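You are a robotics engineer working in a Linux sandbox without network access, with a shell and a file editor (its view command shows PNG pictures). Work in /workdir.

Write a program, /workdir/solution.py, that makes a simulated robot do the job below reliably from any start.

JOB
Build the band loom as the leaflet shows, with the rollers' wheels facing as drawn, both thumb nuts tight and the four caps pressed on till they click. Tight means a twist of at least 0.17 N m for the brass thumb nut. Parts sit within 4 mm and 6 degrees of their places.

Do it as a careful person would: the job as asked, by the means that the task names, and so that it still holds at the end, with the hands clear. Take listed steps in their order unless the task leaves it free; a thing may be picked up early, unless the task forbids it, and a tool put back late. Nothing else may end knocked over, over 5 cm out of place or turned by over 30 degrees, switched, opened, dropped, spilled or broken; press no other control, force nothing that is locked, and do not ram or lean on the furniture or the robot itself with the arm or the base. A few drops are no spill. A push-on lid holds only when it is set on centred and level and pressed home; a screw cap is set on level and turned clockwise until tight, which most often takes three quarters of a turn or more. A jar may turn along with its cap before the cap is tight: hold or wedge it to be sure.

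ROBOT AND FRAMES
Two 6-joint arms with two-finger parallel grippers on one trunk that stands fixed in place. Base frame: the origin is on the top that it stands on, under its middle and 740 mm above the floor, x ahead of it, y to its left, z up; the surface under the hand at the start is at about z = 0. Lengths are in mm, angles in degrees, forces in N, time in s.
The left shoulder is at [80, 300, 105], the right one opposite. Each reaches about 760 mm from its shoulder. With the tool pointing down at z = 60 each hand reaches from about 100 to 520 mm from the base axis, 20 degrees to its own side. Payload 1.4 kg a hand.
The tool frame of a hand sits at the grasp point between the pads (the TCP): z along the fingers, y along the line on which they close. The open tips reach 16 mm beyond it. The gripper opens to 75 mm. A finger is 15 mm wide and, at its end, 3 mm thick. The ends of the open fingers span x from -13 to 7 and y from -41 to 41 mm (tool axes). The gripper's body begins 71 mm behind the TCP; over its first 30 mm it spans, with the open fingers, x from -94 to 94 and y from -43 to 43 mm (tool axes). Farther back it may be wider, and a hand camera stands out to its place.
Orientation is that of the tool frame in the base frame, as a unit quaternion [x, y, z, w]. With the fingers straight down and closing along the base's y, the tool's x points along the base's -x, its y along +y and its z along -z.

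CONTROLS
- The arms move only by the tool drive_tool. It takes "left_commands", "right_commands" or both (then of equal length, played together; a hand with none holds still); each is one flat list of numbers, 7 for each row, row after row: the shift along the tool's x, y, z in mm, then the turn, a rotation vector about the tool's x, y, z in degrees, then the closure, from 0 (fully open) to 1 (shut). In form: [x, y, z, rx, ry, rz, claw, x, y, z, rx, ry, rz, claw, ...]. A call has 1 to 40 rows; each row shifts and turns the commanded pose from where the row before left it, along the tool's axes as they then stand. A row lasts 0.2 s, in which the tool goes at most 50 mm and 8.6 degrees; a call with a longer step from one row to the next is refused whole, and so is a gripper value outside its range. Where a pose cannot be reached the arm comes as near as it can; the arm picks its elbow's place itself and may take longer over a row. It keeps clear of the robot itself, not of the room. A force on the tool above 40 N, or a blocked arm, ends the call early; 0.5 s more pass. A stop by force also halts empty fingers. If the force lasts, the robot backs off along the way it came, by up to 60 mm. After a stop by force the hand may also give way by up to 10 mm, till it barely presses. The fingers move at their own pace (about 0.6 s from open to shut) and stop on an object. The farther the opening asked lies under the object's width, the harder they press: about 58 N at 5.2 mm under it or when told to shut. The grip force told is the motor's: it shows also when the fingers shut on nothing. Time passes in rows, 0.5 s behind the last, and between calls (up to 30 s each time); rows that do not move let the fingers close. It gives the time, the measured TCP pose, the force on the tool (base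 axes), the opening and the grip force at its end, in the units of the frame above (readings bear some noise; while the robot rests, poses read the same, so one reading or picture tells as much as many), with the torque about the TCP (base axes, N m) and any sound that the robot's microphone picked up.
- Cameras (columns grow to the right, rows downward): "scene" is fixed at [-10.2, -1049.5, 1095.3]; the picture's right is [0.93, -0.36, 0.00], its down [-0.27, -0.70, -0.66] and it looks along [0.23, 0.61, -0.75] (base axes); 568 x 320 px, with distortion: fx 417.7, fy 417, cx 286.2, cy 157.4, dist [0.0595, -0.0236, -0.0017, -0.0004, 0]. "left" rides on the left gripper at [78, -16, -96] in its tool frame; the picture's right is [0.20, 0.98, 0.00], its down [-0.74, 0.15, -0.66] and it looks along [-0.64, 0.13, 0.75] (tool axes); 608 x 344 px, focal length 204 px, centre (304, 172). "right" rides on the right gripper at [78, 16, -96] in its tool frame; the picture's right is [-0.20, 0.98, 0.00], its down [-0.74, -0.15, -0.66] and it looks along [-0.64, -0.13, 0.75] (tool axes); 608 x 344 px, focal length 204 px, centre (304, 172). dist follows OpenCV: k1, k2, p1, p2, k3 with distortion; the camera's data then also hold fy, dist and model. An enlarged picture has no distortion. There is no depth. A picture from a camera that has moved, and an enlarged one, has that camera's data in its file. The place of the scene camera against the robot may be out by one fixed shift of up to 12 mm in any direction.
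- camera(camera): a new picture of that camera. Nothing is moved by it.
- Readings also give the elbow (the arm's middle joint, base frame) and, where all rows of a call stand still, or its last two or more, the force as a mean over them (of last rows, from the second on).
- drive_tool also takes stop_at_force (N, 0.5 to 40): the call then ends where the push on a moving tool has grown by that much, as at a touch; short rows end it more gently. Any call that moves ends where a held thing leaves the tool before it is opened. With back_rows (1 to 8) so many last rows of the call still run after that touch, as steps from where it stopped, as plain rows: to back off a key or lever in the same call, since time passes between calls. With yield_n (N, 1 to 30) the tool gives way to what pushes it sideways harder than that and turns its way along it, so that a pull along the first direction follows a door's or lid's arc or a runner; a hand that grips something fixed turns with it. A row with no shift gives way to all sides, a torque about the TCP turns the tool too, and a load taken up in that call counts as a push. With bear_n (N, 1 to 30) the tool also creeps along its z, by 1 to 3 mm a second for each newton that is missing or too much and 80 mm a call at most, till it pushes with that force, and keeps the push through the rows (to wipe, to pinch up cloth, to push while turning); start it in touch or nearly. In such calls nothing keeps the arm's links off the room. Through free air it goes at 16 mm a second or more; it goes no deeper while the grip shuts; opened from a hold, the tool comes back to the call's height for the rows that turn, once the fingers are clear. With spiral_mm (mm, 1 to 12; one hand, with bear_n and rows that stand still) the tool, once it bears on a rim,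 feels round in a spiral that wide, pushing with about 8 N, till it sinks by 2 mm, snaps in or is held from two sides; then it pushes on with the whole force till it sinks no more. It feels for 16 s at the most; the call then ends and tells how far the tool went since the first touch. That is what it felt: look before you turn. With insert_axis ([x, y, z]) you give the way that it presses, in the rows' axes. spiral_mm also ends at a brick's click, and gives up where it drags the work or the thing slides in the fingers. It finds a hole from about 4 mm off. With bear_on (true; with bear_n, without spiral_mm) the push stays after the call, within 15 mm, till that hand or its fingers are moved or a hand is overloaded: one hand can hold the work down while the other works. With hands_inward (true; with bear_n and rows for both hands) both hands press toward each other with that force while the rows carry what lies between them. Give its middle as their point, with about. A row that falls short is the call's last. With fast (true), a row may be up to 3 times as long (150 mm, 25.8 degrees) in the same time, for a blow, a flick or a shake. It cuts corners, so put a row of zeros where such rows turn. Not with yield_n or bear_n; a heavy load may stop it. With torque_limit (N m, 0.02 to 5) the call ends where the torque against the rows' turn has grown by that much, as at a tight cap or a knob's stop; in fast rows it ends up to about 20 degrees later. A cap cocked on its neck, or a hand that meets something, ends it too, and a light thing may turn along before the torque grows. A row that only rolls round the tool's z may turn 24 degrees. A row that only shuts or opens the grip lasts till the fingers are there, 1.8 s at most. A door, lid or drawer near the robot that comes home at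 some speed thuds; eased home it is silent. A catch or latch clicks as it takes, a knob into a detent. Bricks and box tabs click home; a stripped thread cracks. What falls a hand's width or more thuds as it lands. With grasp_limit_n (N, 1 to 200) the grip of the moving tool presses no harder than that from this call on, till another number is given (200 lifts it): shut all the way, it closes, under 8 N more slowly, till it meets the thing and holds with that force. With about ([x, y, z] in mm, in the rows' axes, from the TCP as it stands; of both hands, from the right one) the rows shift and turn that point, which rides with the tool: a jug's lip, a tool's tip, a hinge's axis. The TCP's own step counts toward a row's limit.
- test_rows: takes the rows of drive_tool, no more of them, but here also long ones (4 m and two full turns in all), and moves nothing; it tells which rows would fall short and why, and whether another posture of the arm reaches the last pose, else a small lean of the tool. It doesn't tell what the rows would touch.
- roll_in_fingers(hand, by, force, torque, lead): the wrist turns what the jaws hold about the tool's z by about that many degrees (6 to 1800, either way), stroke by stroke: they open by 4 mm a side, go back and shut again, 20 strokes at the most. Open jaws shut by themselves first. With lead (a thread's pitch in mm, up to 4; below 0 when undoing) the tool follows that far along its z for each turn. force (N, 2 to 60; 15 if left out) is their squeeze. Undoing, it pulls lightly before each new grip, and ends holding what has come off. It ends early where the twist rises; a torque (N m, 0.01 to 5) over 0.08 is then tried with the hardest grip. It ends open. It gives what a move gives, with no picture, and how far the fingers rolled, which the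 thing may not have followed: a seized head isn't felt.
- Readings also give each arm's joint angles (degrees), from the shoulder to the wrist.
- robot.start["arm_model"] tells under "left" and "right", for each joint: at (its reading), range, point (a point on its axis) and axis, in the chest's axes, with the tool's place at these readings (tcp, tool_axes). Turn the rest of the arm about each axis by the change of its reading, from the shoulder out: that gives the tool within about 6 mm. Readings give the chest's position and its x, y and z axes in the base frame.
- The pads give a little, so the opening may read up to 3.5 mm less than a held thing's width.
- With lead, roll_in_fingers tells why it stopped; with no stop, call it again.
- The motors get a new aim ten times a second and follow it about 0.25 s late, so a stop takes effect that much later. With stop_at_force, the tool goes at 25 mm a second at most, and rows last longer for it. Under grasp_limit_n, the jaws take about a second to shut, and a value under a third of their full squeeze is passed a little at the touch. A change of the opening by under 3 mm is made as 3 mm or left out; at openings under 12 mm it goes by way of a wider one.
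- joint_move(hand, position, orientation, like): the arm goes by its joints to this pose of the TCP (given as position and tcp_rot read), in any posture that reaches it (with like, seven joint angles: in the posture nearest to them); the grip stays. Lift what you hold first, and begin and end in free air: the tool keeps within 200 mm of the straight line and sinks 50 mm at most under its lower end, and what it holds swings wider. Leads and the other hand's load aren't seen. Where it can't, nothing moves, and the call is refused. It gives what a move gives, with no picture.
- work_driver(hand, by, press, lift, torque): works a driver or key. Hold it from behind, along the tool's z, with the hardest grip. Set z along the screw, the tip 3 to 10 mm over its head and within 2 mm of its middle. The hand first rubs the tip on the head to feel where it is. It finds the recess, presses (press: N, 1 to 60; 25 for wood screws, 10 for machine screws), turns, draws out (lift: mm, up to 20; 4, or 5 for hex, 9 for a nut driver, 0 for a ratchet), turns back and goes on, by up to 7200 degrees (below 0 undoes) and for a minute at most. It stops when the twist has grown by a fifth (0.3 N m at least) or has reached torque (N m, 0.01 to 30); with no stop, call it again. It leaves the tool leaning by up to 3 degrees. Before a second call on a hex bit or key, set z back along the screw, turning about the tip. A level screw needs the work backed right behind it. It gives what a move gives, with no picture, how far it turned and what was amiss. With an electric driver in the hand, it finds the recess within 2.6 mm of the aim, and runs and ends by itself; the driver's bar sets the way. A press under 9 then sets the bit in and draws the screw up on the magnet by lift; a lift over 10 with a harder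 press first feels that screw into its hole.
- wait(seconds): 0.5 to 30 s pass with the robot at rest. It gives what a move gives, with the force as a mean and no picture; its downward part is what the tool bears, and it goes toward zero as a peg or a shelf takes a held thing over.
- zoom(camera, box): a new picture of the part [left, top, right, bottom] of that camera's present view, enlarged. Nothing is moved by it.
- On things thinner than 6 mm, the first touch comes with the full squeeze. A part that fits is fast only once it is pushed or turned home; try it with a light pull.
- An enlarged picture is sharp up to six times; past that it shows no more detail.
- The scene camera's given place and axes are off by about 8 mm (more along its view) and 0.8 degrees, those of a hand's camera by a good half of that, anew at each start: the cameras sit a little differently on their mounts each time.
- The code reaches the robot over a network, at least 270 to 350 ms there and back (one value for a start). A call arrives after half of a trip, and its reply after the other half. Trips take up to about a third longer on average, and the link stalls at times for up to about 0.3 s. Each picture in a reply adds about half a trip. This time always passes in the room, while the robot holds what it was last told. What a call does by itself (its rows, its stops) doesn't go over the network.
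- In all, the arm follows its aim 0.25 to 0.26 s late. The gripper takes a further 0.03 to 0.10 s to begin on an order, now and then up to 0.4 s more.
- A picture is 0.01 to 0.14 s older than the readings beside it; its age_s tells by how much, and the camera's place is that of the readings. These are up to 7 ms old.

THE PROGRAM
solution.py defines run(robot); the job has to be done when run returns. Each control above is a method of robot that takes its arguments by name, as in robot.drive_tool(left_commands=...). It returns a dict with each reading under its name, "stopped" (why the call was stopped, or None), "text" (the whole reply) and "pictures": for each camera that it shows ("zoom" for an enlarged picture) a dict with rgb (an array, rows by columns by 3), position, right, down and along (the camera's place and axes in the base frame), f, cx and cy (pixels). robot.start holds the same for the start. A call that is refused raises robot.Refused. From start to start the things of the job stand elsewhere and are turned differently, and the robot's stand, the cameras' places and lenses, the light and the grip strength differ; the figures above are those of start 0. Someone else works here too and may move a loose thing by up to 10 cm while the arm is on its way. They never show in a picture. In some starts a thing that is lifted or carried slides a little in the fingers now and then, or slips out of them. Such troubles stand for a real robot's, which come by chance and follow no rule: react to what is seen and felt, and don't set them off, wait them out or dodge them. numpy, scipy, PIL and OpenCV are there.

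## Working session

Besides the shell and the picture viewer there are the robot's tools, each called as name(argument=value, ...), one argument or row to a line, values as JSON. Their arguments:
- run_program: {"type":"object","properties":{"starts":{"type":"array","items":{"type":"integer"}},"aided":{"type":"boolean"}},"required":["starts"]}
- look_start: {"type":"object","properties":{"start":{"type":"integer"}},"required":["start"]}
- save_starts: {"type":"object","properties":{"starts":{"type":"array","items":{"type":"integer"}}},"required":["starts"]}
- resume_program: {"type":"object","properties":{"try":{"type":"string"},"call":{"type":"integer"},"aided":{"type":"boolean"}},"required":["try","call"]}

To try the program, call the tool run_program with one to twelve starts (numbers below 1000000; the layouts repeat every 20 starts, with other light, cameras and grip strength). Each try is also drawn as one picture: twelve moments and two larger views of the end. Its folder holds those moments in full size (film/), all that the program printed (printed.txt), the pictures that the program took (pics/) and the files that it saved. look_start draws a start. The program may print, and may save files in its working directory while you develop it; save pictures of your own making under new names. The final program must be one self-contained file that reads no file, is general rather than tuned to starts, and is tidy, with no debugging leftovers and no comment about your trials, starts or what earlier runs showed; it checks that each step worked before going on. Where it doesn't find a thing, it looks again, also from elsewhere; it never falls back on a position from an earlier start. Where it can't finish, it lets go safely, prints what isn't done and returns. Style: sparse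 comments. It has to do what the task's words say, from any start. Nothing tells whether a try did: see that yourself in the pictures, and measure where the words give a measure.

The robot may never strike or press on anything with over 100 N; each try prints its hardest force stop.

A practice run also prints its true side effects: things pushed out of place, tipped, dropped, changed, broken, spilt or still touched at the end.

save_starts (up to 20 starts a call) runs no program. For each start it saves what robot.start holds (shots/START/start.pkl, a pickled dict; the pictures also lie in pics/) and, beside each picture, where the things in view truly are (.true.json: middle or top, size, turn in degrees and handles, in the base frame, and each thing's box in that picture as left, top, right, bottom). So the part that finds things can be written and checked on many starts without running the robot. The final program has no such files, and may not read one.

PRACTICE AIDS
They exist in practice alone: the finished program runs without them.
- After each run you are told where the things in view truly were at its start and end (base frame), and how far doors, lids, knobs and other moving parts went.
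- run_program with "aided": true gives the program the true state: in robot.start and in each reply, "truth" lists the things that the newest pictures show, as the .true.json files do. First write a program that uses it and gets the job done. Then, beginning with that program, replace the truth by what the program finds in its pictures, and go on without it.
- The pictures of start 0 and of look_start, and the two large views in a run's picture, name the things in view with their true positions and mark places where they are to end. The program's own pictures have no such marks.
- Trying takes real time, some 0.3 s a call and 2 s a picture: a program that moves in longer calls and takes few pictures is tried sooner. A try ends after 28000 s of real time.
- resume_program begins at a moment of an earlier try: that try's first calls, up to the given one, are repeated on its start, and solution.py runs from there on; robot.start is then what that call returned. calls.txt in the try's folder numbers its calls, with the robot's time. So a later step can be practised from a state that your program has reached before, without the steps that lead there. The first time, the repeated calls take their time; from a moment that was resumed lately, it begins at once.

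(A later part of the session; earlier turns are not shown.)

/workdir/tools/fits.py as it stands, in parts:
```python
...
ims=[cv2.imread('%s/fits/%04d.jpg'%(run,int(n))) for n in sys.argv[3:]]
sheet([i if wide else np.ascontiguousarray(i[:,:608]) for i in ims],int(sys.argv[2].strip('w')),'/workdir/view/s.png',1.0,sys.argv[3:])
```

run_program(
  starts=[44,45,46,47,48,49,50,51,52,53,75,76],
)

```text
start 44: the program ran to its end; ended at 2700 s after 3329 calls; force stops 0; side effects: none; picture: runs/037_start44/film.png
truly, at the start (base frame, mm): notched loom post middle [258.0, 220.0, 54.0], turned -92.0 degrees; notched loom post middle [323.0, 217.0, 54.0], turned -92.0 degrees; notched loom post middle [255.0, 138.0, 54.0], turned -92.0 degrees; notched loom post middle [319.0, 135.0, 54.0], turned -92.0 degrees; green cloth roller middle [326.0, -388.0, 30.0], turned -90.0 degrees; red warp roller middle [326.0, -460.0, 30.0], turned -90.0 degrees; white warp comb middle [429.0, 124.0, 47.0], turned -92.0 degrees; orange card pack middle [423.0, 208.0, 37.0], turned -92.0 degrees; brown clamp bar middle [462.0, -389.0, 14.0], turned -90.0 degrees; black post cap middle [190.0, -206.0, 10.0], turned -82.0 degrees; black post cap middle [441.0, -221.0, 10.0], turned -40.0 degrees; black post cap middle [515.0, -277.0, 10.0], turned -78.0 degrees; black post cap middle [140.0, -188.0, 10.0], turned 83.0 degrees; brass thumb nut middle [228.0, -368.0, 9.0], turned 14.0 degrees; brass thumb nut middle [364.0, -538.0, 7.0], turned -86.0 degrees; green round bead middle [332.0, 325.0, 17.0], turned -90.0 degrees
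truly, at the end (base frame, mm): notched loom post middle [377.0, -8.0, 55.0], turned -90.0 degrees; notched loom post middle [285.0, -8.0, 55.0], turned -90.0 degrees; notched loom post middle [377.0, -278.0, 55.0], turned -90.0 degrees; notched loom post middle [285.0, -278.0, 55.0], turned -90.0 degrees; green cloth roller middle [325.0, -8.0, 67.0], turned -90.0 degrees; red warp roller middle [327.0, -278.0, 67.0], turned -90.0 degrees; white warp comb middle [331.0, -217.0, 48.0], turned -90.0 degrees; orange card pack middle [331.0, -151.0, 38.0], turned 90.0 degrees; brown clamp bar middle [332.0, -78.0, 73.0], turned -90.0 degrees; black post cap middle [285.0, -8.0, 102.0], turned -90.0 degrees; black post cap middle [377.0, -278.0, 102.0], turned -90.0 degrees; black post cap middle [285.0, -278.0, 102.0], turned -90.0 degrees; black post cap middle [377.0, -8.0, 102.0], turned 90.0 degrees; brass thumb nut middle [365.0, -77.0, 85.0], turned -55.0 degrees; brass thumb nut middle [297.0, -77.0, 85.0], turned 43.0 degrees; teal kit box left front ear middle [163.0, -707.0, 2.0], turned to -0.0 degrees (shut 90.0, open 0.0)
truly, parts that move: teal kit box left front ear turns from 90 (shut) to 0 (open) degrees: -0 at the start, -0 to -0 on the way, -0 at the end
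Trying the nut again: the nut lies otherwise than planned
Trying the card pack again: the fingers can't get round the card pack
The loom is built.

start 45: the program ran to its end; ended at 1823 s after 1701 calls; force stops 0; side effects: none; picture: runs/037_start45/film.png
truly, at the start (base frame, mm): notched loom post middle [256.0, 329.0, 54.0], turned -87.0 degrees; notched loom post middle [321.0, 332.0, 54.0], turned -87.0 degrees; notched loom post middle [261.0, 247.0, 54.0], turned -87.0 degrees; notched loom post middle [326.0, 250.0, 54.0], turned -87.0 degrees; green cloth roller middle [312.0, -271.0, 30.0], turned -106.0 degrees; red warp roller middle [293.0, -340.0, 30.0], turned -106.0 degrees; white warp comb middle [436.0, 249.0, 47.0], turned -87.0 degrees; orange card pack middle [421.0, 333.0, 37.0], turned -87.0 degrees; brown clamp bar middle [443.0, -309.0, 14.0], turned -106.0 degrees; black post cap middle [209.0, 53.0, 10.0], turned 22.0 degrees; black post cap middle [488.0, 108.0, 10.0], turned 171.0 degrees; black post cap middle [459.0, 22.0, 10.0], turned 19.0 degrees; black post cap middle [563.0, -376.0, 10.0], turned -140.0 degrees; brass thumb nut middle [507.0, -57.0, 7.0], turned -53.0 degrees; brass thumb nut middle [439.0, -55.0, 7.0], turned 97.0 degrees; blue parts rack middle [364.0, 293.0, 10.0], turned -87.0 degrees
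truly, at the end (base frame, mm): notched loom post middle [378.0, -124.0, 55.0], turned -90.0 degrees; red warp roller middle [327.0, -124.0, 67.0], turned -90.0 degrees; white warp comb middle [332.0, -63.0, 48.0], turned -90.0 degrees; orange card pack middle [332.0, 3.0, 38.0], turned -90.0 degrees; brown clamp bar middle [332.0, 76.0, 73.0], turned -90.0 degrees; black post cap middle [378.0, -124.0, 102.0], turned 89.0 degrees; black post cap middle [286.0, -124.0, 102.0], turned -90.0 degrees; brass thumb nut middle [298.0, 77.0, 85.0], turned 49.0 degrees; brass thumb nut middle [366.0, 77.0, 85.0], turned 116.0 degrees; teal kit box left front ear middle [163.0, -557.0, 2.0], turned to -0.0 degrees (shut 90.0, open 0.0); teal kit box left side middle [251.0, -557.0, 2.0], turned to 0.0 degrees (shut 90.0, open 0.0); teal kit box inner wall middle [116.0, -665.0, 2.0], turned to 0.0 degrees (shut 90.0, open 0.0); teal kit box wall top middle [141.0, -665.0, 2.0], turned to -0.0 degrees (shut 90.0, open 0.0); teal kit box front wall middle [166.0, -665.0, 2.0], turned to -0.0 degrees (shut 90.0, open 0.0); brass dome nut middle [274.0, 530.0, 17.0], turned 90.0 degrees; brass dome nut middle [274.0, 475.0, 17.0], turned 90.0 degrees
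truly, parts that move: teal kit box left side turns from 90 (shut) to 0 (open) degrees: 0 at the start, 0 to 0 on the way, 0 at the end; teal kit box left front ear turns from 90 (shut) to 0 (open) degrees: -0 at the start, -0 to -0 on the way, -0 at the end; teal kit box left back ear turns from 90 (shut) to 0 (open) degrees: 0 at the start, 0 to 0 on the way, 0 at the end; teal kit box inner wall turns from 90 (shut) to 0 (open) degrees: 0 at the start, 0 to 0 on the way, 0 at the end; teal kit box wall top turns from 90 (shut) to 0 (open) degrees: -0 at the start, -0 to -0 on the way, -0 at the end; teal kit box front wall turns from 90 (shut) to 0 (open) degrees: -0 at the start, -0 to -0 on the way, -0 at the end
Trying the bar again: the bar is not where it was
The loom is built.

start 46: the program ran to its end; ended at 1863 s after 1542 calls; force stops 0; side effects: none; picture: runs/037_start46/film.png
truly, at the start (base frame, mm): notched loom post middle [247.0, 245.0, 54.0], turned -94.0 degrees; notched loom post middle [312.0, 241.0, 54.0], turned -94.0 degrees; notched loom post middle [242.0, 163.0, 54.0], turned -94.0 degrees; notched loom post middle [307.0, 159.0, 54.0], turned -94.0 degrees; green cloth roller middle [245.0, -327.0, 30.0], turned -89.0 degrees; red warp roller middle [245.0, -399.0, 30.0], turned -89.0 degrees; white warp comb middle [416.0, 145.0, 47.0], turned -94.0 degrees; orange card pack middle [412.0, 229.0, 37.0], turned -94.0 degrees; brown clamp bar middle [467.0, -76.0, 6.0], turned -165.0 degrees; black post cap middle [428.0, 39.0, 10.0], turned -4.0 degrees; black post cap middle [128.0, -100.0, 10.0], turned 36.0 degrees; black post cap middle [444.0, -217.0, 10.0], turned 11.0 degrees; black post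 cap middle [503.0, -224.0, 10.0], turned 129.0 degrees; brass thumb nut middle [349.0, -532.0, 7.0], turned 84.0 degrees; brass thumb nut middle [425.0, -483.0, 7.0], turned 88.0 degrees; green round bead middle [332.0, 375.0, 17.0], turned -90.0 degrees
truly, at the end (base frame, mm): notched loom post middle [378.0, 44.0, 55.0], turned -90.0 degrees; notched loom post middle [286.0, 45.0, 55.0], turned -90.0 degrees; notched loom post middle [378.0, -225.0, 55.0], turned -90.0 degrees; notched loom post middle [286.0, -225.0, 55.0], turned -90.0 degrees; green cloth roller middle [327.0, 44.0, 67.0], turned -90.0 degrees; red warp roller middle [327.0, -225.0, 67.0], turned -90.0 degrees; white warp comb middle [332.0, -164.0, 48.0], turned -90.0 degrees; orange card pack middle [332.0, -98.0, 38.0], turned -90.0 degrees; brown clamp bar middle [332.0, -24.0, 73.0], turned 89.0 degrees; black post cap middle [378.0, 44.0, 102.0], turned -89.0 degrees; black post cap middle [286.0, 45.0, 102.0], turned 90.0 degrees; black post cap middle [378.0, -225.0, 102.0], turned -89.0 degrees; black post cap middle [286.0, -225.0, 102.0], turned -89.0 degrees; brass thumb nut middle [298.0, -24.0, 85.0], turned -140.0 degrees; brass thumb nut middle [366.0, -24.0, 85.0], turned 151.0 degrees; teal kit box left front ear middle [163.0, -657.0, 2.0], turned to -0.0 degrees (shut 90.0, open 0.0)
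truly, parts that move: teal kit box left lid wing turns from 90 (shut) to 0 (open) degrees: 0 at the start, 0 to 0 on the way, 0 at the end; teal kit box left back ear turns from 90 (shut) to 0 (open) degrees: 0 at the start, 0 to 0 on the way, 0 at the end; teal kit box left front ear turns from 90 (shut) to 0 (open) degrees: -0 at the start, -0 to -0 on the way, -0 at the end
The loom is built.

start 47: the program ran to its end; ended at 3135 s after 4277 calls; force stops 0; side effects: none; picture: runs/037_start47/film.png
truly, at the start (base frame, mm): notched loom post middle [189.0, 196.0, 54.0], turned -90.0 degrees; notched loom post middle [254.0, 195.0, 54.0], turned -90.0 degrees; notched loom post middle [189.0, 114.0, 54.0], turned -90.0 degrees; notched loom post middle [254.0, 113.0, 54.0], turned -90.0 degrees; green cloth roller middle [276.0, -388.0, 30.0], turned -90.0 degrees; red warp roller middle [276.0, -460.0, 30.0], turned -90.0 degrees; white warp comb middle [364.0, 106.0, 47.0], turned -90.0 degrees; orange card pack middle [354.0, 190.0, 37.0], turned -90.0 degrees; brown clamp bar middle [411.0, -439.0, 14.0], turned 127.0 degrees; black post cap middle [409.0, -142.0, 10.0], turned 144.0 degrees; black post cap middle [174.0, -91.0, 10.0], turned 75.0 degrees; black post cap middle [435.0, -303.0, 10.0], turned 65.0 degrees; black post cap middle [417.0, -245.0, 10.0], turned -95.0 degrees; brass thumb nut middle [412.0, -543.0, 7.0], turned 161.0 degrees; wooden top ring middle [392.0, 380.0, 22.0], turned -90.0 degrees; green round bead middle [282.0, 325.0, 17.0], turned -90.0 degrees
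truly, at the end (base frame, mm): notched loom post middle [327.0, -3.0, 55.0], turned -90.0 degrees; notched loom post middle [235.0, -4.0, 55.0], turned -90.0 degrees; notched loom post middle [328.0, -273.0, 55.0], turned -90.0 degrees; notched loom post middle [236.0, -273.0, 55.0], turned -90.0 degrees; green cloth roller middle [276.0, -3.0, 67.0], turned -89.0 degrees; red warp roller middle [277.0, -274.0, 67.0], turned -90.0 degrees; white warp comb middle [282.0, -212.0, 48.0], turned -90.0 degrees; orange card pack middle [282.0, -147.0, 38.0], turned 90.0 degrees; brown clamp bar middle [282.0, -73.0, 73.0], turned 90.0 degrees; black post cap middle [235.0, -4.0, 102.0], turned -90.0 degrees; black post cap middle [327.0, -3.0, 102.0], turned 90.0 degrees; black post cap middle [236.0, -273.0, 102.0], turned 90.0 degrees; black post cap middle [328.0, -273.0, 102.0], turned -90.0 degrees; brass thumb nut middle [248.0, -72.0, 85.0], turned 32.0 degrees; brass thumb nut middle [316.0, -72.0, 85.0], turned 92.0 degrees; brass dome nut middle [224.0, 435.0, 17.0], turned 90.0 degrees
truly, parts that move: teal kit box left back ear turns from 90 (shut) to 0 (open) degrees: 0 at the start, 0 to 0 on the way, 0 at the end; teal kit box left lid wing turns from 90 (shut) to 0 (open) degrees: 0 at the start, 0 to 0 on the way, 0 at the end; teal kit box left front ear turns from 90 (shut) to 0 (open) degrees: -0 at the start, -0 to -0 on the way, -0 at the end
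Trying the card pack again: the base is not where it was
Trying the card pack again: the base is not where it was
Trying the card pack again: the base is not where it was
Trying the card pack again: the base is not where it was
Trying the card pack again: the base is not where it was
Trying the card pack again: the base is not where it was
Trying the card pack again: out of reach
The loom is built.

start 48: the program ran to its end; ended at 1555 s after 1081 calls; force stops 0; side effects: none; picture: runs/037_start48/film.png
truly, at the start (base frame, mm): notched loom post middle [153.0, 157.0, 54.0], turned -89.0 degrees; notched loom post middle [218.0, 158.0, 54.0], turned -89.0 degrees; notched loom post middle [154.0, 75.0, 54.0], turned -89.0 degrees; notched loom post middle [219.0, 76.0, 54.0], turned -89.0 degrees; green cloth roller middle [225.0, -437.0, 30.0], turned -92.0 degrees; red warp roller middle [222.0, -509.0, 30.0], turned -92.0 degrees; white warp comb middle [329.0, 70.0, 47.0], turned -89.0 degrees; orange card pack middle [318.0, 154.0, 37.0], turned -89.0 degrees; brown clamp bar middle [361.0, -443.0, 14.0], turned -92.0 degrees; black post cap middle [363.0, -62.0, 10.0], turned 139.0 degrees; black post cap middle [341.0, -122.0, 10.0], turned -172.0 degrees; black post cap middle [343.0, -230.0, 10.0], turned 100.0 degrees; black post cap middle [373.0, -174.0, 10.0], turned 139.0 degrees; brass thumb nut middle [392.0, -266.0, 7.0], turned 25.0 degrees; brass thumb nut middle [343.0, -614.0, 7.0], turned 33.0 degrees; wooden top ring middle [342.0, 330.0, 22.0], turned -90.0 degrees
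truly, at the end (base frame, mm): notched loom post middle [185.0, -58.0, 55.0], turned -90.0 degrees; notched loom post middle [277.0, -58.0, 55.0], turned -90.0 degrees; notched loom post middle [186.0, -328.0, 55.0], turned -90.0 degrees; notched loom post middle [278.0, -328.0, 55.0], turned -90.0 degrees; green cloth roller middle [226.0, -59.0, 67.0], turned -90.0 degrees; red warp roller middle [226.0, -328.0, 67.0], turned -90.0 degrees; white warp comb middle [232.0, -267.0, 48.0], turned -90.0 degrees; orange card pack middle [232.0, -202.0, 38.0], turned -90.0 degrees; brown clamp bar middle [232.0, -127.0, 73.0], turned -90.0 degrees; black post cap middle [277.0, -58.0, 102.0], turned -90.0 degrees; black post cap middle [185.0, -58.0, 102.0], turned -90.0 degrees; black post cap middle [186.0, -328.0, 102.0], turned 90.0 degrees; black post cap middle [278.0, -328.0, 102.0], turned 90.0 degrees; brass thumb nut middle [265.0, -127.0, 85.0], turned 64.0 degrees; brass thumb nut middle [197.0, -127.0, 85.0], turned -93.0 degrees; candle stand base middle [257.0, 530.0, 62.0], turned -90.0 degrees
The loom is built.

start 49: the program ran to its end; ended at 1641 s after 1029 calls; force stops 0; side effects: none; picture: runs/037_start49/film.png
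truly, at the start (base frame, mm): notched loom post middle [262.0, 266.0, 54.0], turned -92.0 degrees; notched loom post middle [327.0, 264.0, 54.0], turned -92.0 degrees; notched loom post middle [259.0, 184.0, 54.0], turned -92.0 degrees; notched loom post middle [324.0, 182.0, 54.0], turned -92.0 degrees; green cloth roller middle [316.0, -336.0, 30.0], turned -89.0 degrees; red warp roller middle [317.0, -408.0, 30.0], turned -89.0 degrees; white warp comb middle [433.0, 171.0, 47.0], turned -92.0 degrees; orange card pack middle [427.0, 255.0, 37.0], turned -92.0 degrees; brown clamp bar middle [324.0, -510.0, 6.0], turned 129.0 degrees; black post cap middle [182.0, -102.0, 10.0], turned 143.0 degrees; black post cap middle [221.0, -36.0, 10.0], turned -115.0 degrees; black post cap middle [508.0, -82.0, 10.0], turned -157.0 degrees; black post cap middle [479.0, -220.0, 10.0], turned 112.0 degrees; brass thumb nut middle [467.0, -134.0, 7.0], turned -159.0 degrees; brass thumb nut middle [478.0, -510.0, 7.0], turned 5.0 degrees; blue parts rack middle [365.0, 221.0, 10.0], turned -92.0 degrees
truly, at the end (base frame, mm): notched loom post middle [379.0, 47.0, 55.0], turned -90.0 degrees; green cloth roller middle [328.0, 47.0, 67.0], turned -90.0 degrees; red warp roller middle [328.0, -223.0, 67.0], turned -90.0 degrees; white warp comb middle [333.0, -162.0, 48.0], turned -90.0 degrees; orange card pack middle [333.0, -96.0, 38.0], turned -90.0 degrees; brown clamp bar middle [333.0, -22.0, 73.0], turned 90.0 degrees; black post cap middle [379.0, -223.0, 102.0], turned 90.0 degrees; black post cap middle [379.0, 47.0, 102.0], turned -90.0 degrees; brass thumb nut middle [366.0, -22.0, 85.0], turned -172.0 degrees; brass thumb nut middle [298.0, -22.0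, 85.0], turned 149.0 degrees; teal kit box left front ear middle [163.0, -657.0, 2.0], turned to -0.0 degrees (shut 90.0, open 0.0); brass dome nut middle [274.0, 485.0, 17.0], turned 90.0 degrees; brass dome nut middle [274.0, 430.0, 17.0], turned 90.0 degrees; teal kit box left side middle [251.0, -657.0, 2.0], turned to 0.0 degrees (shut 90.0, open 0.0); brass candle cup middle [332.0, 465.0, 25.0], turned -90.0 degrees; brass dome nut middle [274.0, 375.0, 17.0], turned 90.0 degrees
truly, parts that move: teal kit box left side turns from 90 (shut) to 0 (open) degrees: 0 at the start, 0 to 0 on the way, 0 at the end; teal kit box left back ear turns from 90 (shut) to 0 (open) degrees: 0 at the start, 0 to 0 on the way, 0 at the end; teal kit box left lid wing turns from 90 (shut) to 0 (open) degrees: 0 at the start, 0 to 0 on the way, 0 at the end; teal kit box left front ear turns from 90 (shut) to 0 (open) degrees: -0 at the start, -0 to -0 on the way, -0 at the end
Trying the nut again: the nut is not where it was
The loom is built.

start 50: the program ran to its end; ended at 2076 s after 2070 calls; force stops 0; side effects: none; picture: runs/037_start50/film.png
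truly, at the start (base frame, mm): notched loom post middle [264.0, 164.0, 54.0], turned -96.0 degrees; notched loom post middle [329.0, 158.0, 54.0], turned -96.0 degrees; notched loom post middle [256.0, 83.0, 54.0], turned -96.0 degrees; notched loom post middle [321.0, 76.0, 54.0], turned -96.0 degrees; green cloth roller middle [309.0, -426.0, 30.0], turned -93.0 degrees; red warp roller middle [305.0, -498.0, 30.0], turned -93.0 degrees; white warp comb middle [430.0, 59.0, 47.0], turned -96.0 degrees; orange card pack middle [428.0, 143.0, 37.0], turned -96.0 degrees; brown clamp bar middle [444.0, -434.0, 14.0], turned -93.0 degrees; black post cap middle [498.0, -166.0, 10.0], turned 158.0 degrees; black post cap middle [468.0, -223.0, 10.0], turned 141.0 degrees; black post cap middle [210.0, -223.0, 10.0], turned -39.0 degrees; black post cap middle [461.0, -116.0, 10.0], turned -98.0 degrees; brass thumb nut middle [536.0, -599.0, 7.0], turned 120.0 degrees; brass thumb nut middle [323.0, -603.0, 7.0], turned -166.0 degrees; wooden top ring middle [442.0, 330.0, 22.0], turned -90.0 degrees
truly, at the end (base frame, mm): notched loom post middle [379.0, -51.0, 55.0], turned -90.0 degrees; notched loom post middle [287.0, -50.0, 55.0], turned -90.0 degrees; notched loom post middle [378.0, -321.0, 55.0], turned -90.0 degrees; notched loom post middle [286.0, -320.0, 55.0], turned -90.0 degrees; green cloth roller middle [328.0, -51.0, 67.0], turned -90.0 degrees; red warp roller middle [327.0, -321.0, 67.0], turned -90.0 degrees; white warp comb middle [332.0, -260.0, 48.0], turned -91.0 degrees; orange card pack middle [333.0, -194.0, 38.0], turned -90.0 degrees; brown clamp bar middle [333.0, -120.0, 73.0], turned -91.0 degrees; black post cap middle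 [287.0, -50.0, 102.0], turned -90.0 degrees; black post cap middle [378.0, -321.0, 102.0], turned 90.0 degrees; black post cap middle [286.0, -320.0, 102.0], turned -91.0 degrees; black post cap middle [378.0, -51.0, 102.0], turned -90.0 degrees; brass thumb nut middle [299.0, -120.0, 85.0], turned -87.0 degrees; brass thumb nut middle [367.0, -120.0, 85.0], turned 40.0 degrees; brass dome nut middle [274.0, 385.0, 17.0], turned 90.0 degrees
truly, parts that move: teal kit box left lid wing turns from 90 (shut) to 0 (open) degrees: 0 at the start, 0 to 0 on the way, 0 at the end
Trying the card pack again: the fingers can't get round the card pack
The loom is built.

start 51: the program ran to its end; ended at 2151 s after 2431 calls; force stops 0; side effects: none; picture: runs/037_start51/film.png
truly, at the start (base frame, mm): notched loom post middle [260.0, 259.0, 54.0], turned -93.0 degrees; notched loom post middle [325.0, 256.0, 54.0], turned -93.0 degrees; notched loom post middle [255.0, 177.0, 54.0], turned -93.0 degrees; notched loom post middle [320.0, 174.0, 54.0], turned -93.0 degrees; green cloth roller middle [326.0, -338.0, 30.0], turned -90.0 degrees; red warp roller middle [326.0, -410.0, 30.0], turned -90.0 degrees; white warp comb middle [430.0, 161.0, 47.0], turned -93.0 degrees; orange card pack middle [424.0, 245.0, 37.0], turned -93.0 degrees; brown clamp bar middle [467.0, -221.0, 6.0], turned 116.0 degrees; black post cap middle [451.0, -118.0, 10.0], turned 132.0 degrees; black post cap middle [144.0, -173.0, 10.0], turned -119.0 degrees; black post cap middle [472.0, -51.0, 10.0], turned -2.0 degrees; black post cap middle [470.0, -498.0, 10.0], turned -71.0 degrees; brass thumb nut middle [451.0, -377.0, 15.0], turned -129.0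 degrees; brass thumb nut middle [201.0, -348.0, 7.0], turned 35.0 degrees; blue parts board middle [382.0, -375.0, 16.0], turned -90.0 degrees
truly, at the end (base frame, mm): notched loom post middle [380.0, 45.0, 55.0], turned -90.0 degrees; notched loom post middle [288.0, 46.0, 55.0], turned -90.0 degrees; notched loom post middle [379.0, -225.0, 55.0], turned -90.0 degrees; notched loom post middle [287.0, -224.0, 55.0], turned -90.0 degrees; green cloth roller middle [330.0, 46.0, 67.0], turned -90.0 degrees; red warp roller middle [327.0, -225.0, 67.0], turned -90.0 degrees; white warp comb middle [333.0, -164.0, 48.0], turned -90.0 degrees; orange card pack middle [333.0, -98.0, 38.0], turned -90.0 degrees; brown clamp bar middle [334.0, -24.0, 73.0], turned 90.0 degrees; black post cap middle [288.0, 46.0, 102.0], turned 90.0 degrees; black post cap middle [379.0, -225.0, 102.0], turned 89.0 degrees; black post cap middle [380.0, 45.0, 102.0], turned -90.0 degrees; black post cap middle [287.0, -224.0, 102.0], turned 89.0 degrees; brass thumb nut middle [299.0, -24.0, 85.0], turned -30.0 degrees; brass thumb nut middle [367.0, -24.0, 85.0], turned 16.0 degrees; teal kit box left front ear middle [163.0, -657.0, 2.0], turned to -0.0 degrees (shut 90.0, open 0.0)
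truly, parts that move: teal kit box left lid wing turns from 90 (shut) to 0 (open) degrees: 0 at the start, 0 to 0 on the way, 0 at the end; teal kit box left front ear turns from 90 (shut) to 0 (open) degrees: -0 at the start, -0 to -0 on the way, -0 at the end
The loom is built.

start 52: the program ran to its end; ended at 1698 s after 1124 calls; force stops 0; side effects: none; picture: runs/037_start52/film.png
truly, at the start (base frame, mm): notched loom post middle [239.0, 271.0, 54.0], turned -91.0 degrees; notched loom post middle [304.0, 271.0, 54.0], turned -91.0 degrees; notched loom post middle [238.0, 189.0, 54.0], turned -91.0 degrees; notched loom post middle [303.0, 189.0, 54.0], turned -91.0 degrees; green cloth roller middle [314.0, -339.0, 30.0], turned -87.0 degrees; red warp roller middle [318.0, -410.0, 30.0], turned -87.0 degrees; white warp comb middle [413.0, 180.0, 47.0], turned -91.0 degrees; orange card pack middle [404.0, 265.0, 37.0], turned -91.0 degrees; brown clamp bar middle [605.0, -482.0, 6.0], turned 150.0 degrees; black post cap middle [199.0, -157.0, 10.0], turned -65.0 degrees; black post cap middle [185.0, -87.0, 10.0], turned 118.0 degrees; black post cap middle [216.0, -22.0, 10.0], turned -128.0 degrees; black post cap middle [484.0, -111.0, 10.0], turned -100.0 degrees; brass thumb nut middle [440.0, -48.0, 7.0], turned 172.0 degrees; brass thumb nut middle [457.0, -518.0, 7.0], turned -96.0 degrees; blue parts rack middle [343.0, 229.0, 10.0], turned -91.0 degrees
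truly, at the end (base frame, mm): notched loom post middle [379.0, 47.0, 55.0], turned -90.0 degrees; notched loom post middle [287.0, 47.0, 55.0], turned -90.0 degrees; notched loom post middle [378.0, -223.0, 55.0], turned -90.0 degrees; notched loom post middle [286.0, -223.0, 55.0], turned -90.0 degrees; green cloth roller middle [328.0, 47.0, 67.0], turned -90.0 degrees; red warp roller middle [328.0, -223.0, 67.0], turned -90.0 degrees; white warp comb middle [332.0, -162.0, 48.0], turned -90.0 degrees; orange card pack middle [332.0, -96.0, 38.0], turned -90.0 degrees; brown clamp bar middle [332.0, -22.0, 73.0], turned 89.0 degrees; black post cap middle [286.0, -223.0, 102.0], turned 90.0 degrees; black post cap middle [287.0, 47.0, 102.0], turned 90.0 degrees; black post cap middle [379.0, 47.0, 102.0], turned -90.0 degrees; black post cap middle [378.0, -223.0, 102.0], turned -91.0 degrees; brass thumb nut middle [366.0, -22.0, 85.0], turned 141.0 degrees; brass thumb nut middle [298.0, -22.0, 85.0], turned -14.0 degrees; teal kit box left front ear middle [163.0, -657.0, 2.0], turned to -0.0 degrees (shut 90.0, open 0.0)
truly, parts that move: teal kit box left side turns from 90 (shut) to 0 (open) degrees: 0 at the start, 0 to 0 on the way, 0 at the end; teal kit box left lid wing turns from 90 (shut) to 0 (open) degrees: 0 at the start, 0 to 0 on the way, 0 at the end; teal kit box left front ear turns from 90 (shut) to 0 (open) degrees: -0 at the start, -0 to -0 on the way, -0 at the end
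The loom is built.

start 53: the program ran to its end; ended at 1877 s after 1498 calls; force stops 0; side effects: none; picture: runs/037_start53/film.png
truly, at the start (base frame, mm): notched loom post middle [271.0, 250.0, 54.0], turned -92.0 degrees; notched loom post middle [336.0, 248.0, 54.0], turned -92.0 degrees; notched loom post middle [268.0, 168.0, 54.0], turned -92.0 degrees; notched loom post middle [333.0, 166.0, 54.0], turned -92.0 degrees; green cloth roller middle [326.0, -338.0, 30.0], turned -90.0 degrees; red warp roller middle [326.0, -410.0, 30.0], turned -90.0 degrees; white warp comb middle [442.0, 155.0, 47.0], turned -92.0 degrees; orange card pack middle [436.0, 239.0, 37.0], turned -92.0 degrees; brown clamp bar middle [462.0, -339.0, 14.0], turned -90.0 degrees; black post cap middle [486.0, -251.0, 10.0], turned -129.0 degrees; black post cap middle [194.0, -150.0, 10.0], turned -127.0 degrees; black post cap middle [436.0, -180.0, 10.0], turned 65.0 degrees; black post cap middle [486.0, -125.0, 10.0], turned -148.0 degrees; brass thumb nut middle [304.0, -520.0, 7.0], turned 148.0 degrees; brass thumb nut middle [494.0, 33.0, 7.0], turned -101.0 degrees; blue parts board middle [382.0, -375.0, 16.0], turned -90.0 degrees
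truly, at the end (base frame, mm): notched loom post middle [375.0, 44.0, 55.0], turned -90.0 degrees; notched loom post middle [284.0, 43.0, 55.0], turned -90.0 degrees; notched loom post middle [378.0, -226.0, 55.0], turned -90.0 degrees; notched loom post middle [286.0, -227.0, 55.0], turned -90.0 degrees; green cloth roller middle [324.0, 43.0, 67.0], turned -89.0 degrees; red warp roller middle [326.0, -226.0, 67.0], turned -89.0 degrees; white warp comb middle [331.0, -166.0, 48.0], turned -89.0 degrees; orange card pack middle [330.0, -99.0, 38.0], turned -90.0 degrees; brown clamp bar middle [330.0, -26.0, 73.0], turned -89.0 degrees; black post cap middle [286.0, -227.0, 102.0], turned -89.0 degrees; black post cap middle [284.0, 43.0, 102.0], turned -89.0 degrees; black post cap middle [378.0, -226.0, 102.0], turned 90.0 degrees; black post cap middle [375.0, 44.0, 102.0], turned -90.0 degrees; brass thumb nut middle [296.0, -26.0, 85.0], turned -90.0 degrees; brass thumb nut middle [364.0, -25.0, 85.0], turned -85.0 degrees; teal kit box left front ear middle [163.0, -657.0, 2.0], turned to -0.0 degrees (shut 90.0, open 0.0)
truly, parts that move: teal kit box left side turns from 90 (shut) to 0 (open) degrees: 0 at the start, 0 to 0 on the way, 0 at the end; teal kit box left back ear turns from 90 (shut) to 0 (open) degrees: 0 at the start, 0 to 0 on the way, 0 at the end; teal kit box left front ear turns from 90 (shut) to 0 (open) degrees: -0 at the start, -0 to -0 on the way, -0 at the end
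The loom is built.

start 75: the program ran to its end; ended at 1836 s after 1438 calls; force stops 0; side effects: none; picture: runs/037_start75/film.png
truly, at the start (base frame, mm): notched loom post middle [171.0, 205.0, 54.0], turned -90.0 degrees; notched loom post middle [236.0, 205.0, 54.0], turned -90.0 degrees; notched loom post middle [171.0, 123.0, 54.0], turned -90.0 degrees; notched loom post middle [236.0, 123.0, 54.0], turned -90.0 degrees; green cloth roller middle [195.0, -421.0, 30.0], turned -83.0 degrees; red warp roller middle [204.0, -492.0, 30.0], turned -83.0 degrees; white warp comb middle [346.0, 116.0, 47.0], turned -90.0 degrees; orange card pack middle [336.0, 200.0, 37.0], turned -90.0 degrees; brown clamp bar middle [408.0, -175.0, 6.0], turned 2.0 degrees; black post cap middle [133.0, -189.0, 10.0], turned -97.0 degrees; black post cap middle [394.0, -34.0, 10.0], turned -137.0 degrees; black post cap middle [342.0, -96.0, 10.0], turned 106.0 degrees; black post cap middle [87.0, -70.0, 10.0], turned -161.0 degrees; brass thumb nut middle [341.0, -391.0, 15.0], turned -138.0 degrees; brass thumb nut middle [348.0, -228.0, 7.0], turned 121.0 degrees; wooden top ring middle [342.0, 380.0, 22.0], turned -90.0 degrees
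truly, at the end (base frame, mm): notched loom post middle [186.0, -2.0, 55.0], turned -90.0 degrees; notched loom post middle [278.0, -2.0, 55.0], turned -90.0 degrees; notched loom post middle [186.0, -272.0, 55.0], turned -90.0 degrees; notched loom post middle [278.0, -272.0, 55.0], turned -90.0 degrees; green cloth roller middle [227.0, -2.0, 67.0], turned -89.0 degrees; red warp roller middle [225.0, -272.0, 67.0], turned -90.0 degrees; white warp comb middle [232.0, -211.0, 48.0], turned 90.0 degrees; orange card pack middle [232.0, -145.0, 38.0], turned -90.0 degrees; brown clamp bar middle [232.0, -71.0, 73.0], turned 90.0 degrees; black post cap middle [186.0, -272.0, 102.0], turned -91.0 degrees; black post cap middle [278.0, -2.0, 102.0], turned -90.0 degrees; black post cap middle [278.0, -272.0, 102.0], turned 90.0 degrees; black post cap middle [186.0, -2.0, 102.0], turned -90.0 degrees; brass thumb nut middle [198.0, -71.0, 85.0], turned 9.0 degrees; brass thumb nut middle [266.0, -71.0, 85.0], turned -102.0 degrees; blue parts board middle [255.0, -450.0, 16.0], turned -83.0 degrees
Trying the red roller again: stopped in row 4 (right hand): the held thing left the tool; the commanded pose is now the measured one
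The loom is built.

start 76: the program ran to its end; ended at 1675 s after 1299 calls; force stops 0; side effects: none; picture: runs/037_start76/film.png
truly, at the start (base frame, mm): notched loom post middle [198.0, 219.0, 54.0], turned -92.0 degrees; notched loom post middle [263.0, 216.0, 54.0], turned -92.0 degrees; notched loom post middle [195.0, 137.0, 54.0], turned -92.0 degrees; notched loom post middle [260.0, 134.0, 54.0], turned -92.0 degrees; green cloth roller middle [276.0, -388.0, 30.0], turned -90.0 degrees; red warp roller middle [276.0, -460.0, 30.0], turned -90.0 degrees; white warp comb middle [369.0, 123.0, 47.0], turned -92.0 degrees; orange card pack middle [363.0, 207.0, 37.0], turned -92.0 degrees; brown clamp bar middle [415.0, -451.0, 14.0], turned 105.0 degrees; black post cap middle [457.0, -38.0, 10.0], turned 58.0 degrees; black post cap middle [455.0, -239.0, 10.0], turned -21.0 degrees; black post cap middle [381.0, -109.0, 10.0], turned 15.0 degrees; black post cap middle [162.0, -233.0, 10.0], turned -124.0 degrees; brass thumb nut middle [425.0, -569.0, 7.0], turned 9.0 degrees; wooden top ring middle [392.0, 380.0, 22.0], turned -90.0 degrees; grey parts board middle [332.0, 380.0, 9.0], turned -90.0 degrees
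truly, at the end (base frame, mm): notched loom post middle [328.0, -8.0, 55.0], turned -90.0 degrees; notched loom post middle [236.0, -8.0, 55.0], turned -90.0 degrees; notched loom post middle [328.0, -278.0, 55.0], turned -90.0 degrees; notched loom post middle [236.0, -278.0, 55.0], turned -90.0 degrees; green cloth roller middle [278.0, -8.0, 67.0], turned -90.0 degrees; red warp roller middle [277.0, -278.0, 67.0], turned -90.0 degrees; white warp comb middle [282.0, -217.0, 48.0], turned -90.0 degrees; orange card pack middle [282.0, -151.0, 38.0], turned -90.0 degrees; brown clamp bar middle [282.0, -77.0, 73.0], turned 89.0 degrees; black post cap middle [328.0, -8.0, 102.0], turned 90.0 degrees; black post cap middle [236.0, -278.0, 102.0], turned 90.0 degrees; black post cap middle [236.0, -8.0, 102.0], turned 90.0 degrees; black post cap middle [328.0, -278.0, 102.0], turned 90.0 degrees; brass thumb nut middle [248.0, -77.0, 85.0], turned 108.0 degrees; brass thumb nut middle [316.0, -77.0, 85.0], turned 89.0 degrees; brass dome nut middle [224.0, 380.0, 17.0], turned 90.0 degrees
truly, parts that move: teal kit box left lid wing turns from 90 (shut) to 0 (open) degrees: 0 at the start, 0 to 0 on the way, 0 at the end; teal kit box left side turns from 90 (shut) to 0 (open) degrees: 0 at the start, 0 to 0 on the way, 0 at the end; teal kit box left front ear turns from 90 (shut) to 0 (open) degrees: -0 at the start, -0 to -0 on the way, -0 at the end
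The loom is built.
```

```bash
cd /workdir && ls runs/037_start47 runs/037_start47/film; ls runs/037_start47/pics | wc -l; ls runs/037_start47/pics | tail -5; head -c 600 runs/037_start47/calls.txt; for s in 44 45 46 47 50 51 53 75; do echo $s $(grep -c test_rows runs/037_start$s/calls.txt) $(wc -l < runs/037_start$s/calls.txt); done
```

```text
runs/037_start47:
calls.txt
film
film.png
pics
printed.txt
solution.py

runs/037_start47/film:
00_0s.png
01_50s.png
02_152s.png
03_274s.png
04_416s.png
05_834s.png
06_1027s.png
07_1408s.png
08_1734s.png
09_2132s.png
10_2903s.png
11_3135s.png
986
941_right.png
951_zoom.json
951_zoom.png
952_right.json
952_right.png
1 3.3 s joint_move
2 6.4 s drive_tool
3 6.8 s zoom
4 7.3 s camera
5 8.5 s joint_move
6 11.2 s drive_tool
7 11.5 s zoom
8 12.0 s camera
9 13.2 s joint_move
10 16.7 s drive_tool
11 17.0 s camera
12 24.9 s joint_move
13 27.6 s drive_tool
14 27.9 s camera
15 29.2 s joint_move
16 31.7 s drive_tool
17 32.0 s camera
18 33.3 s joint_move
19 35.7 s drive_tool
20 36.0 s camera
21 37.4 s joint_move
22 39.4 s drive_tool
23 39.7 s camera
24 41.0 s joint_move
25 42.5 s drive_tool
26 42.8 s camera
27 44.2 s joint_move
28 49.6 s drive_tool
29 50.0 s camera
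30 51.3 s joint_move
31 60.3 s drive_tool
32 62.0 s d44 2250 3329
45 652 1701
46 526 1542
47 2883 4277
50 1094 2070
51 1235 2431
53 457 1498
75 364 1438
```

View /workdir/runs/037_start45/film.png

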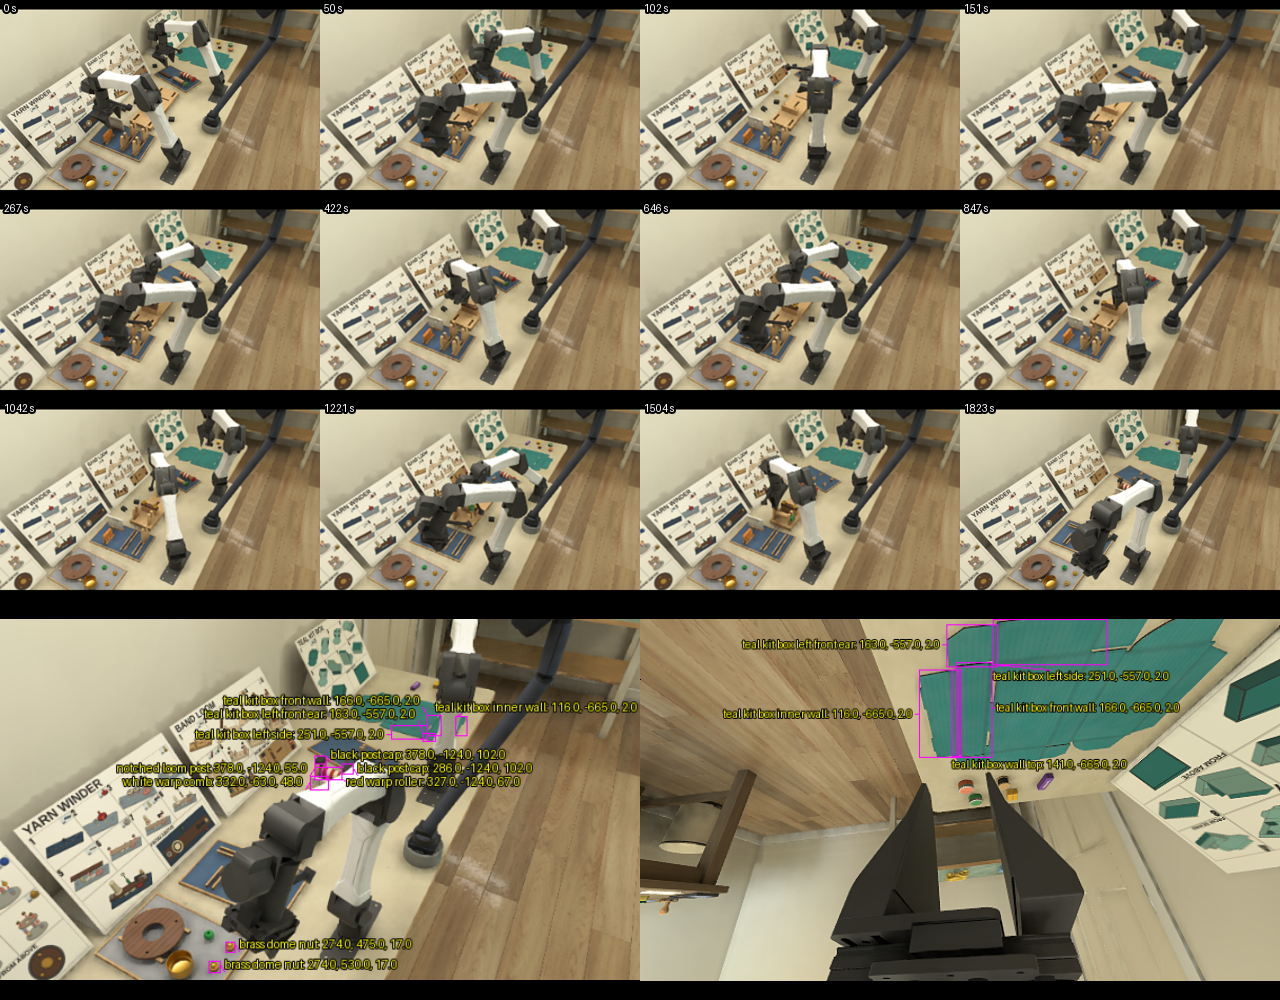

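```bash
cd /workdir && cat > tools/last.py <<'E'
"""last.py RUN... : the last whole pictures that each run took, side by side"""
import sys,glob,cv2,numpy as np,os
rows=[]
for r in sys.argv[1:]:
    f=sorted([p for p in glob.glob('/workdir/runs/%s/pics/*.png'%r) if 'zoom' not in p],key=lambda p:int(os.path.basename(p).split('_')[0]))
    ims=[cv2.imread(p) for p in (f[-1],f[-4])]
    for im,p in zip(ims,(f[-1],f[-4])): cv2.putText(im,r+' '+os.path.basename(p),(5,15),0,0.5,(0,0,255),1)
    rows.append(np.hstack([cv2.resize(i,(608,344)) for i in ims]))
cv2.imwrite('/workdir/view/s.png',np.vstack(rows))
E
python3 tools/last.py 037_start45 037_start49; grep -v test_rows runs/037_start47/calls.txt | awk '{print $1}' | awk 'NR>1 && $1-p>20 {print p"-"$1} {p=$1}' | tr '\n' ' '; ls runs/037_start47/pics | sed 's/_.*//' | sort -n | uniq | tail -150 | tr '\n' ' '
```

```text
123-565 582-609 927-970 1266-1288 1501-1731 1789-2054 2127-2393 2458-2724 2786-3053 3119-3392 3456-3492 3559-4197 2156 2157 2158 2159 2161 2162 2165 2166 2172 2173 2174 2183 2184 2190 2191 2460 2461 2464 2465 2473 2474 2482 2483 2485 2486 2489 2490 2494 2495 2501 2504 2505 2506 2516 2517 2523 2524 2793 2794 2797 2798 2807 2808 2816 2817 2819 2820 2822 2823 2827 2828 2834 2835 2836 2845 2846 2852 2853 3123 3124 3127 3128 3137 3138 3146 3147 3149 3150 3152 3153 3156 3157 3161 3162 3168 3169 3170 3180 3181 3187 3188 3464 3465 3468 3469 3477 3478 3487 3488 3490 3491 3493 3494 3496 3497 3501 3502 3508 3509 3510 3518 3519 3525 3526 3565 3566 3569 3570 3579 3580 3588 3589 3593 3594 3601 3602 3609 3610 3616 3619 3622 3625 3629 3630 4272 4273 4276 4277 4282 4283 4290 4291 4298 4299 4304 4305 4308 4309 4318 4319 4323 4324 4326 4327 4329 4330 4334 4335 4339 4340 
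```

View /workdir/view/s.png

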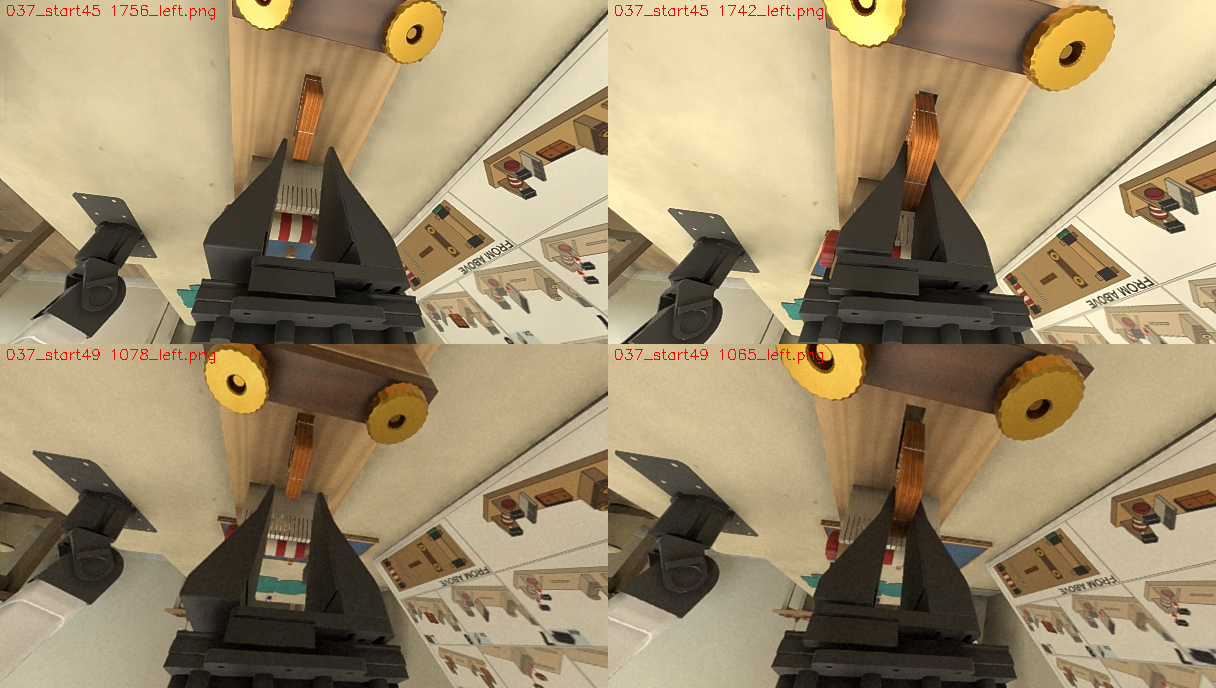

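```bash
cd /workdir && cat > tools/pics.py <<'E'
"""pics.py RUN COLS n... : the program's pictures with these numbers"""
import sys,glob,cv2,numpy as np,os
r,c=sys.argv[1],int(sys.argv[2]); ims=[]
for n in sys.argv[3:]:
    p=[p for p in glob.glob('/workdir/runs/%s/pics/*.png'%r) if int(os.path.basename(p).split('_')[0])==int(n)][0]
    im=cv2.resize(cv2.imread(p),(608,344)); cv2.putText(im,os.path.basename(p),(5,15),0,0.5,(0,0,255),1); ims.append(im)
ims+=[0*ims[0]]*(-len(ims)%c)
cv2.imwrite('/workdir/view/s.png',np.vstack([np.hstack(ims[i:i+c]) for i in range(0,len(ims),c)]))
E
python3 tools/pics.py 037_start47 2 2473 2474 2482 2483 2485 2486 2489 2490
```

```text
(no output)
```

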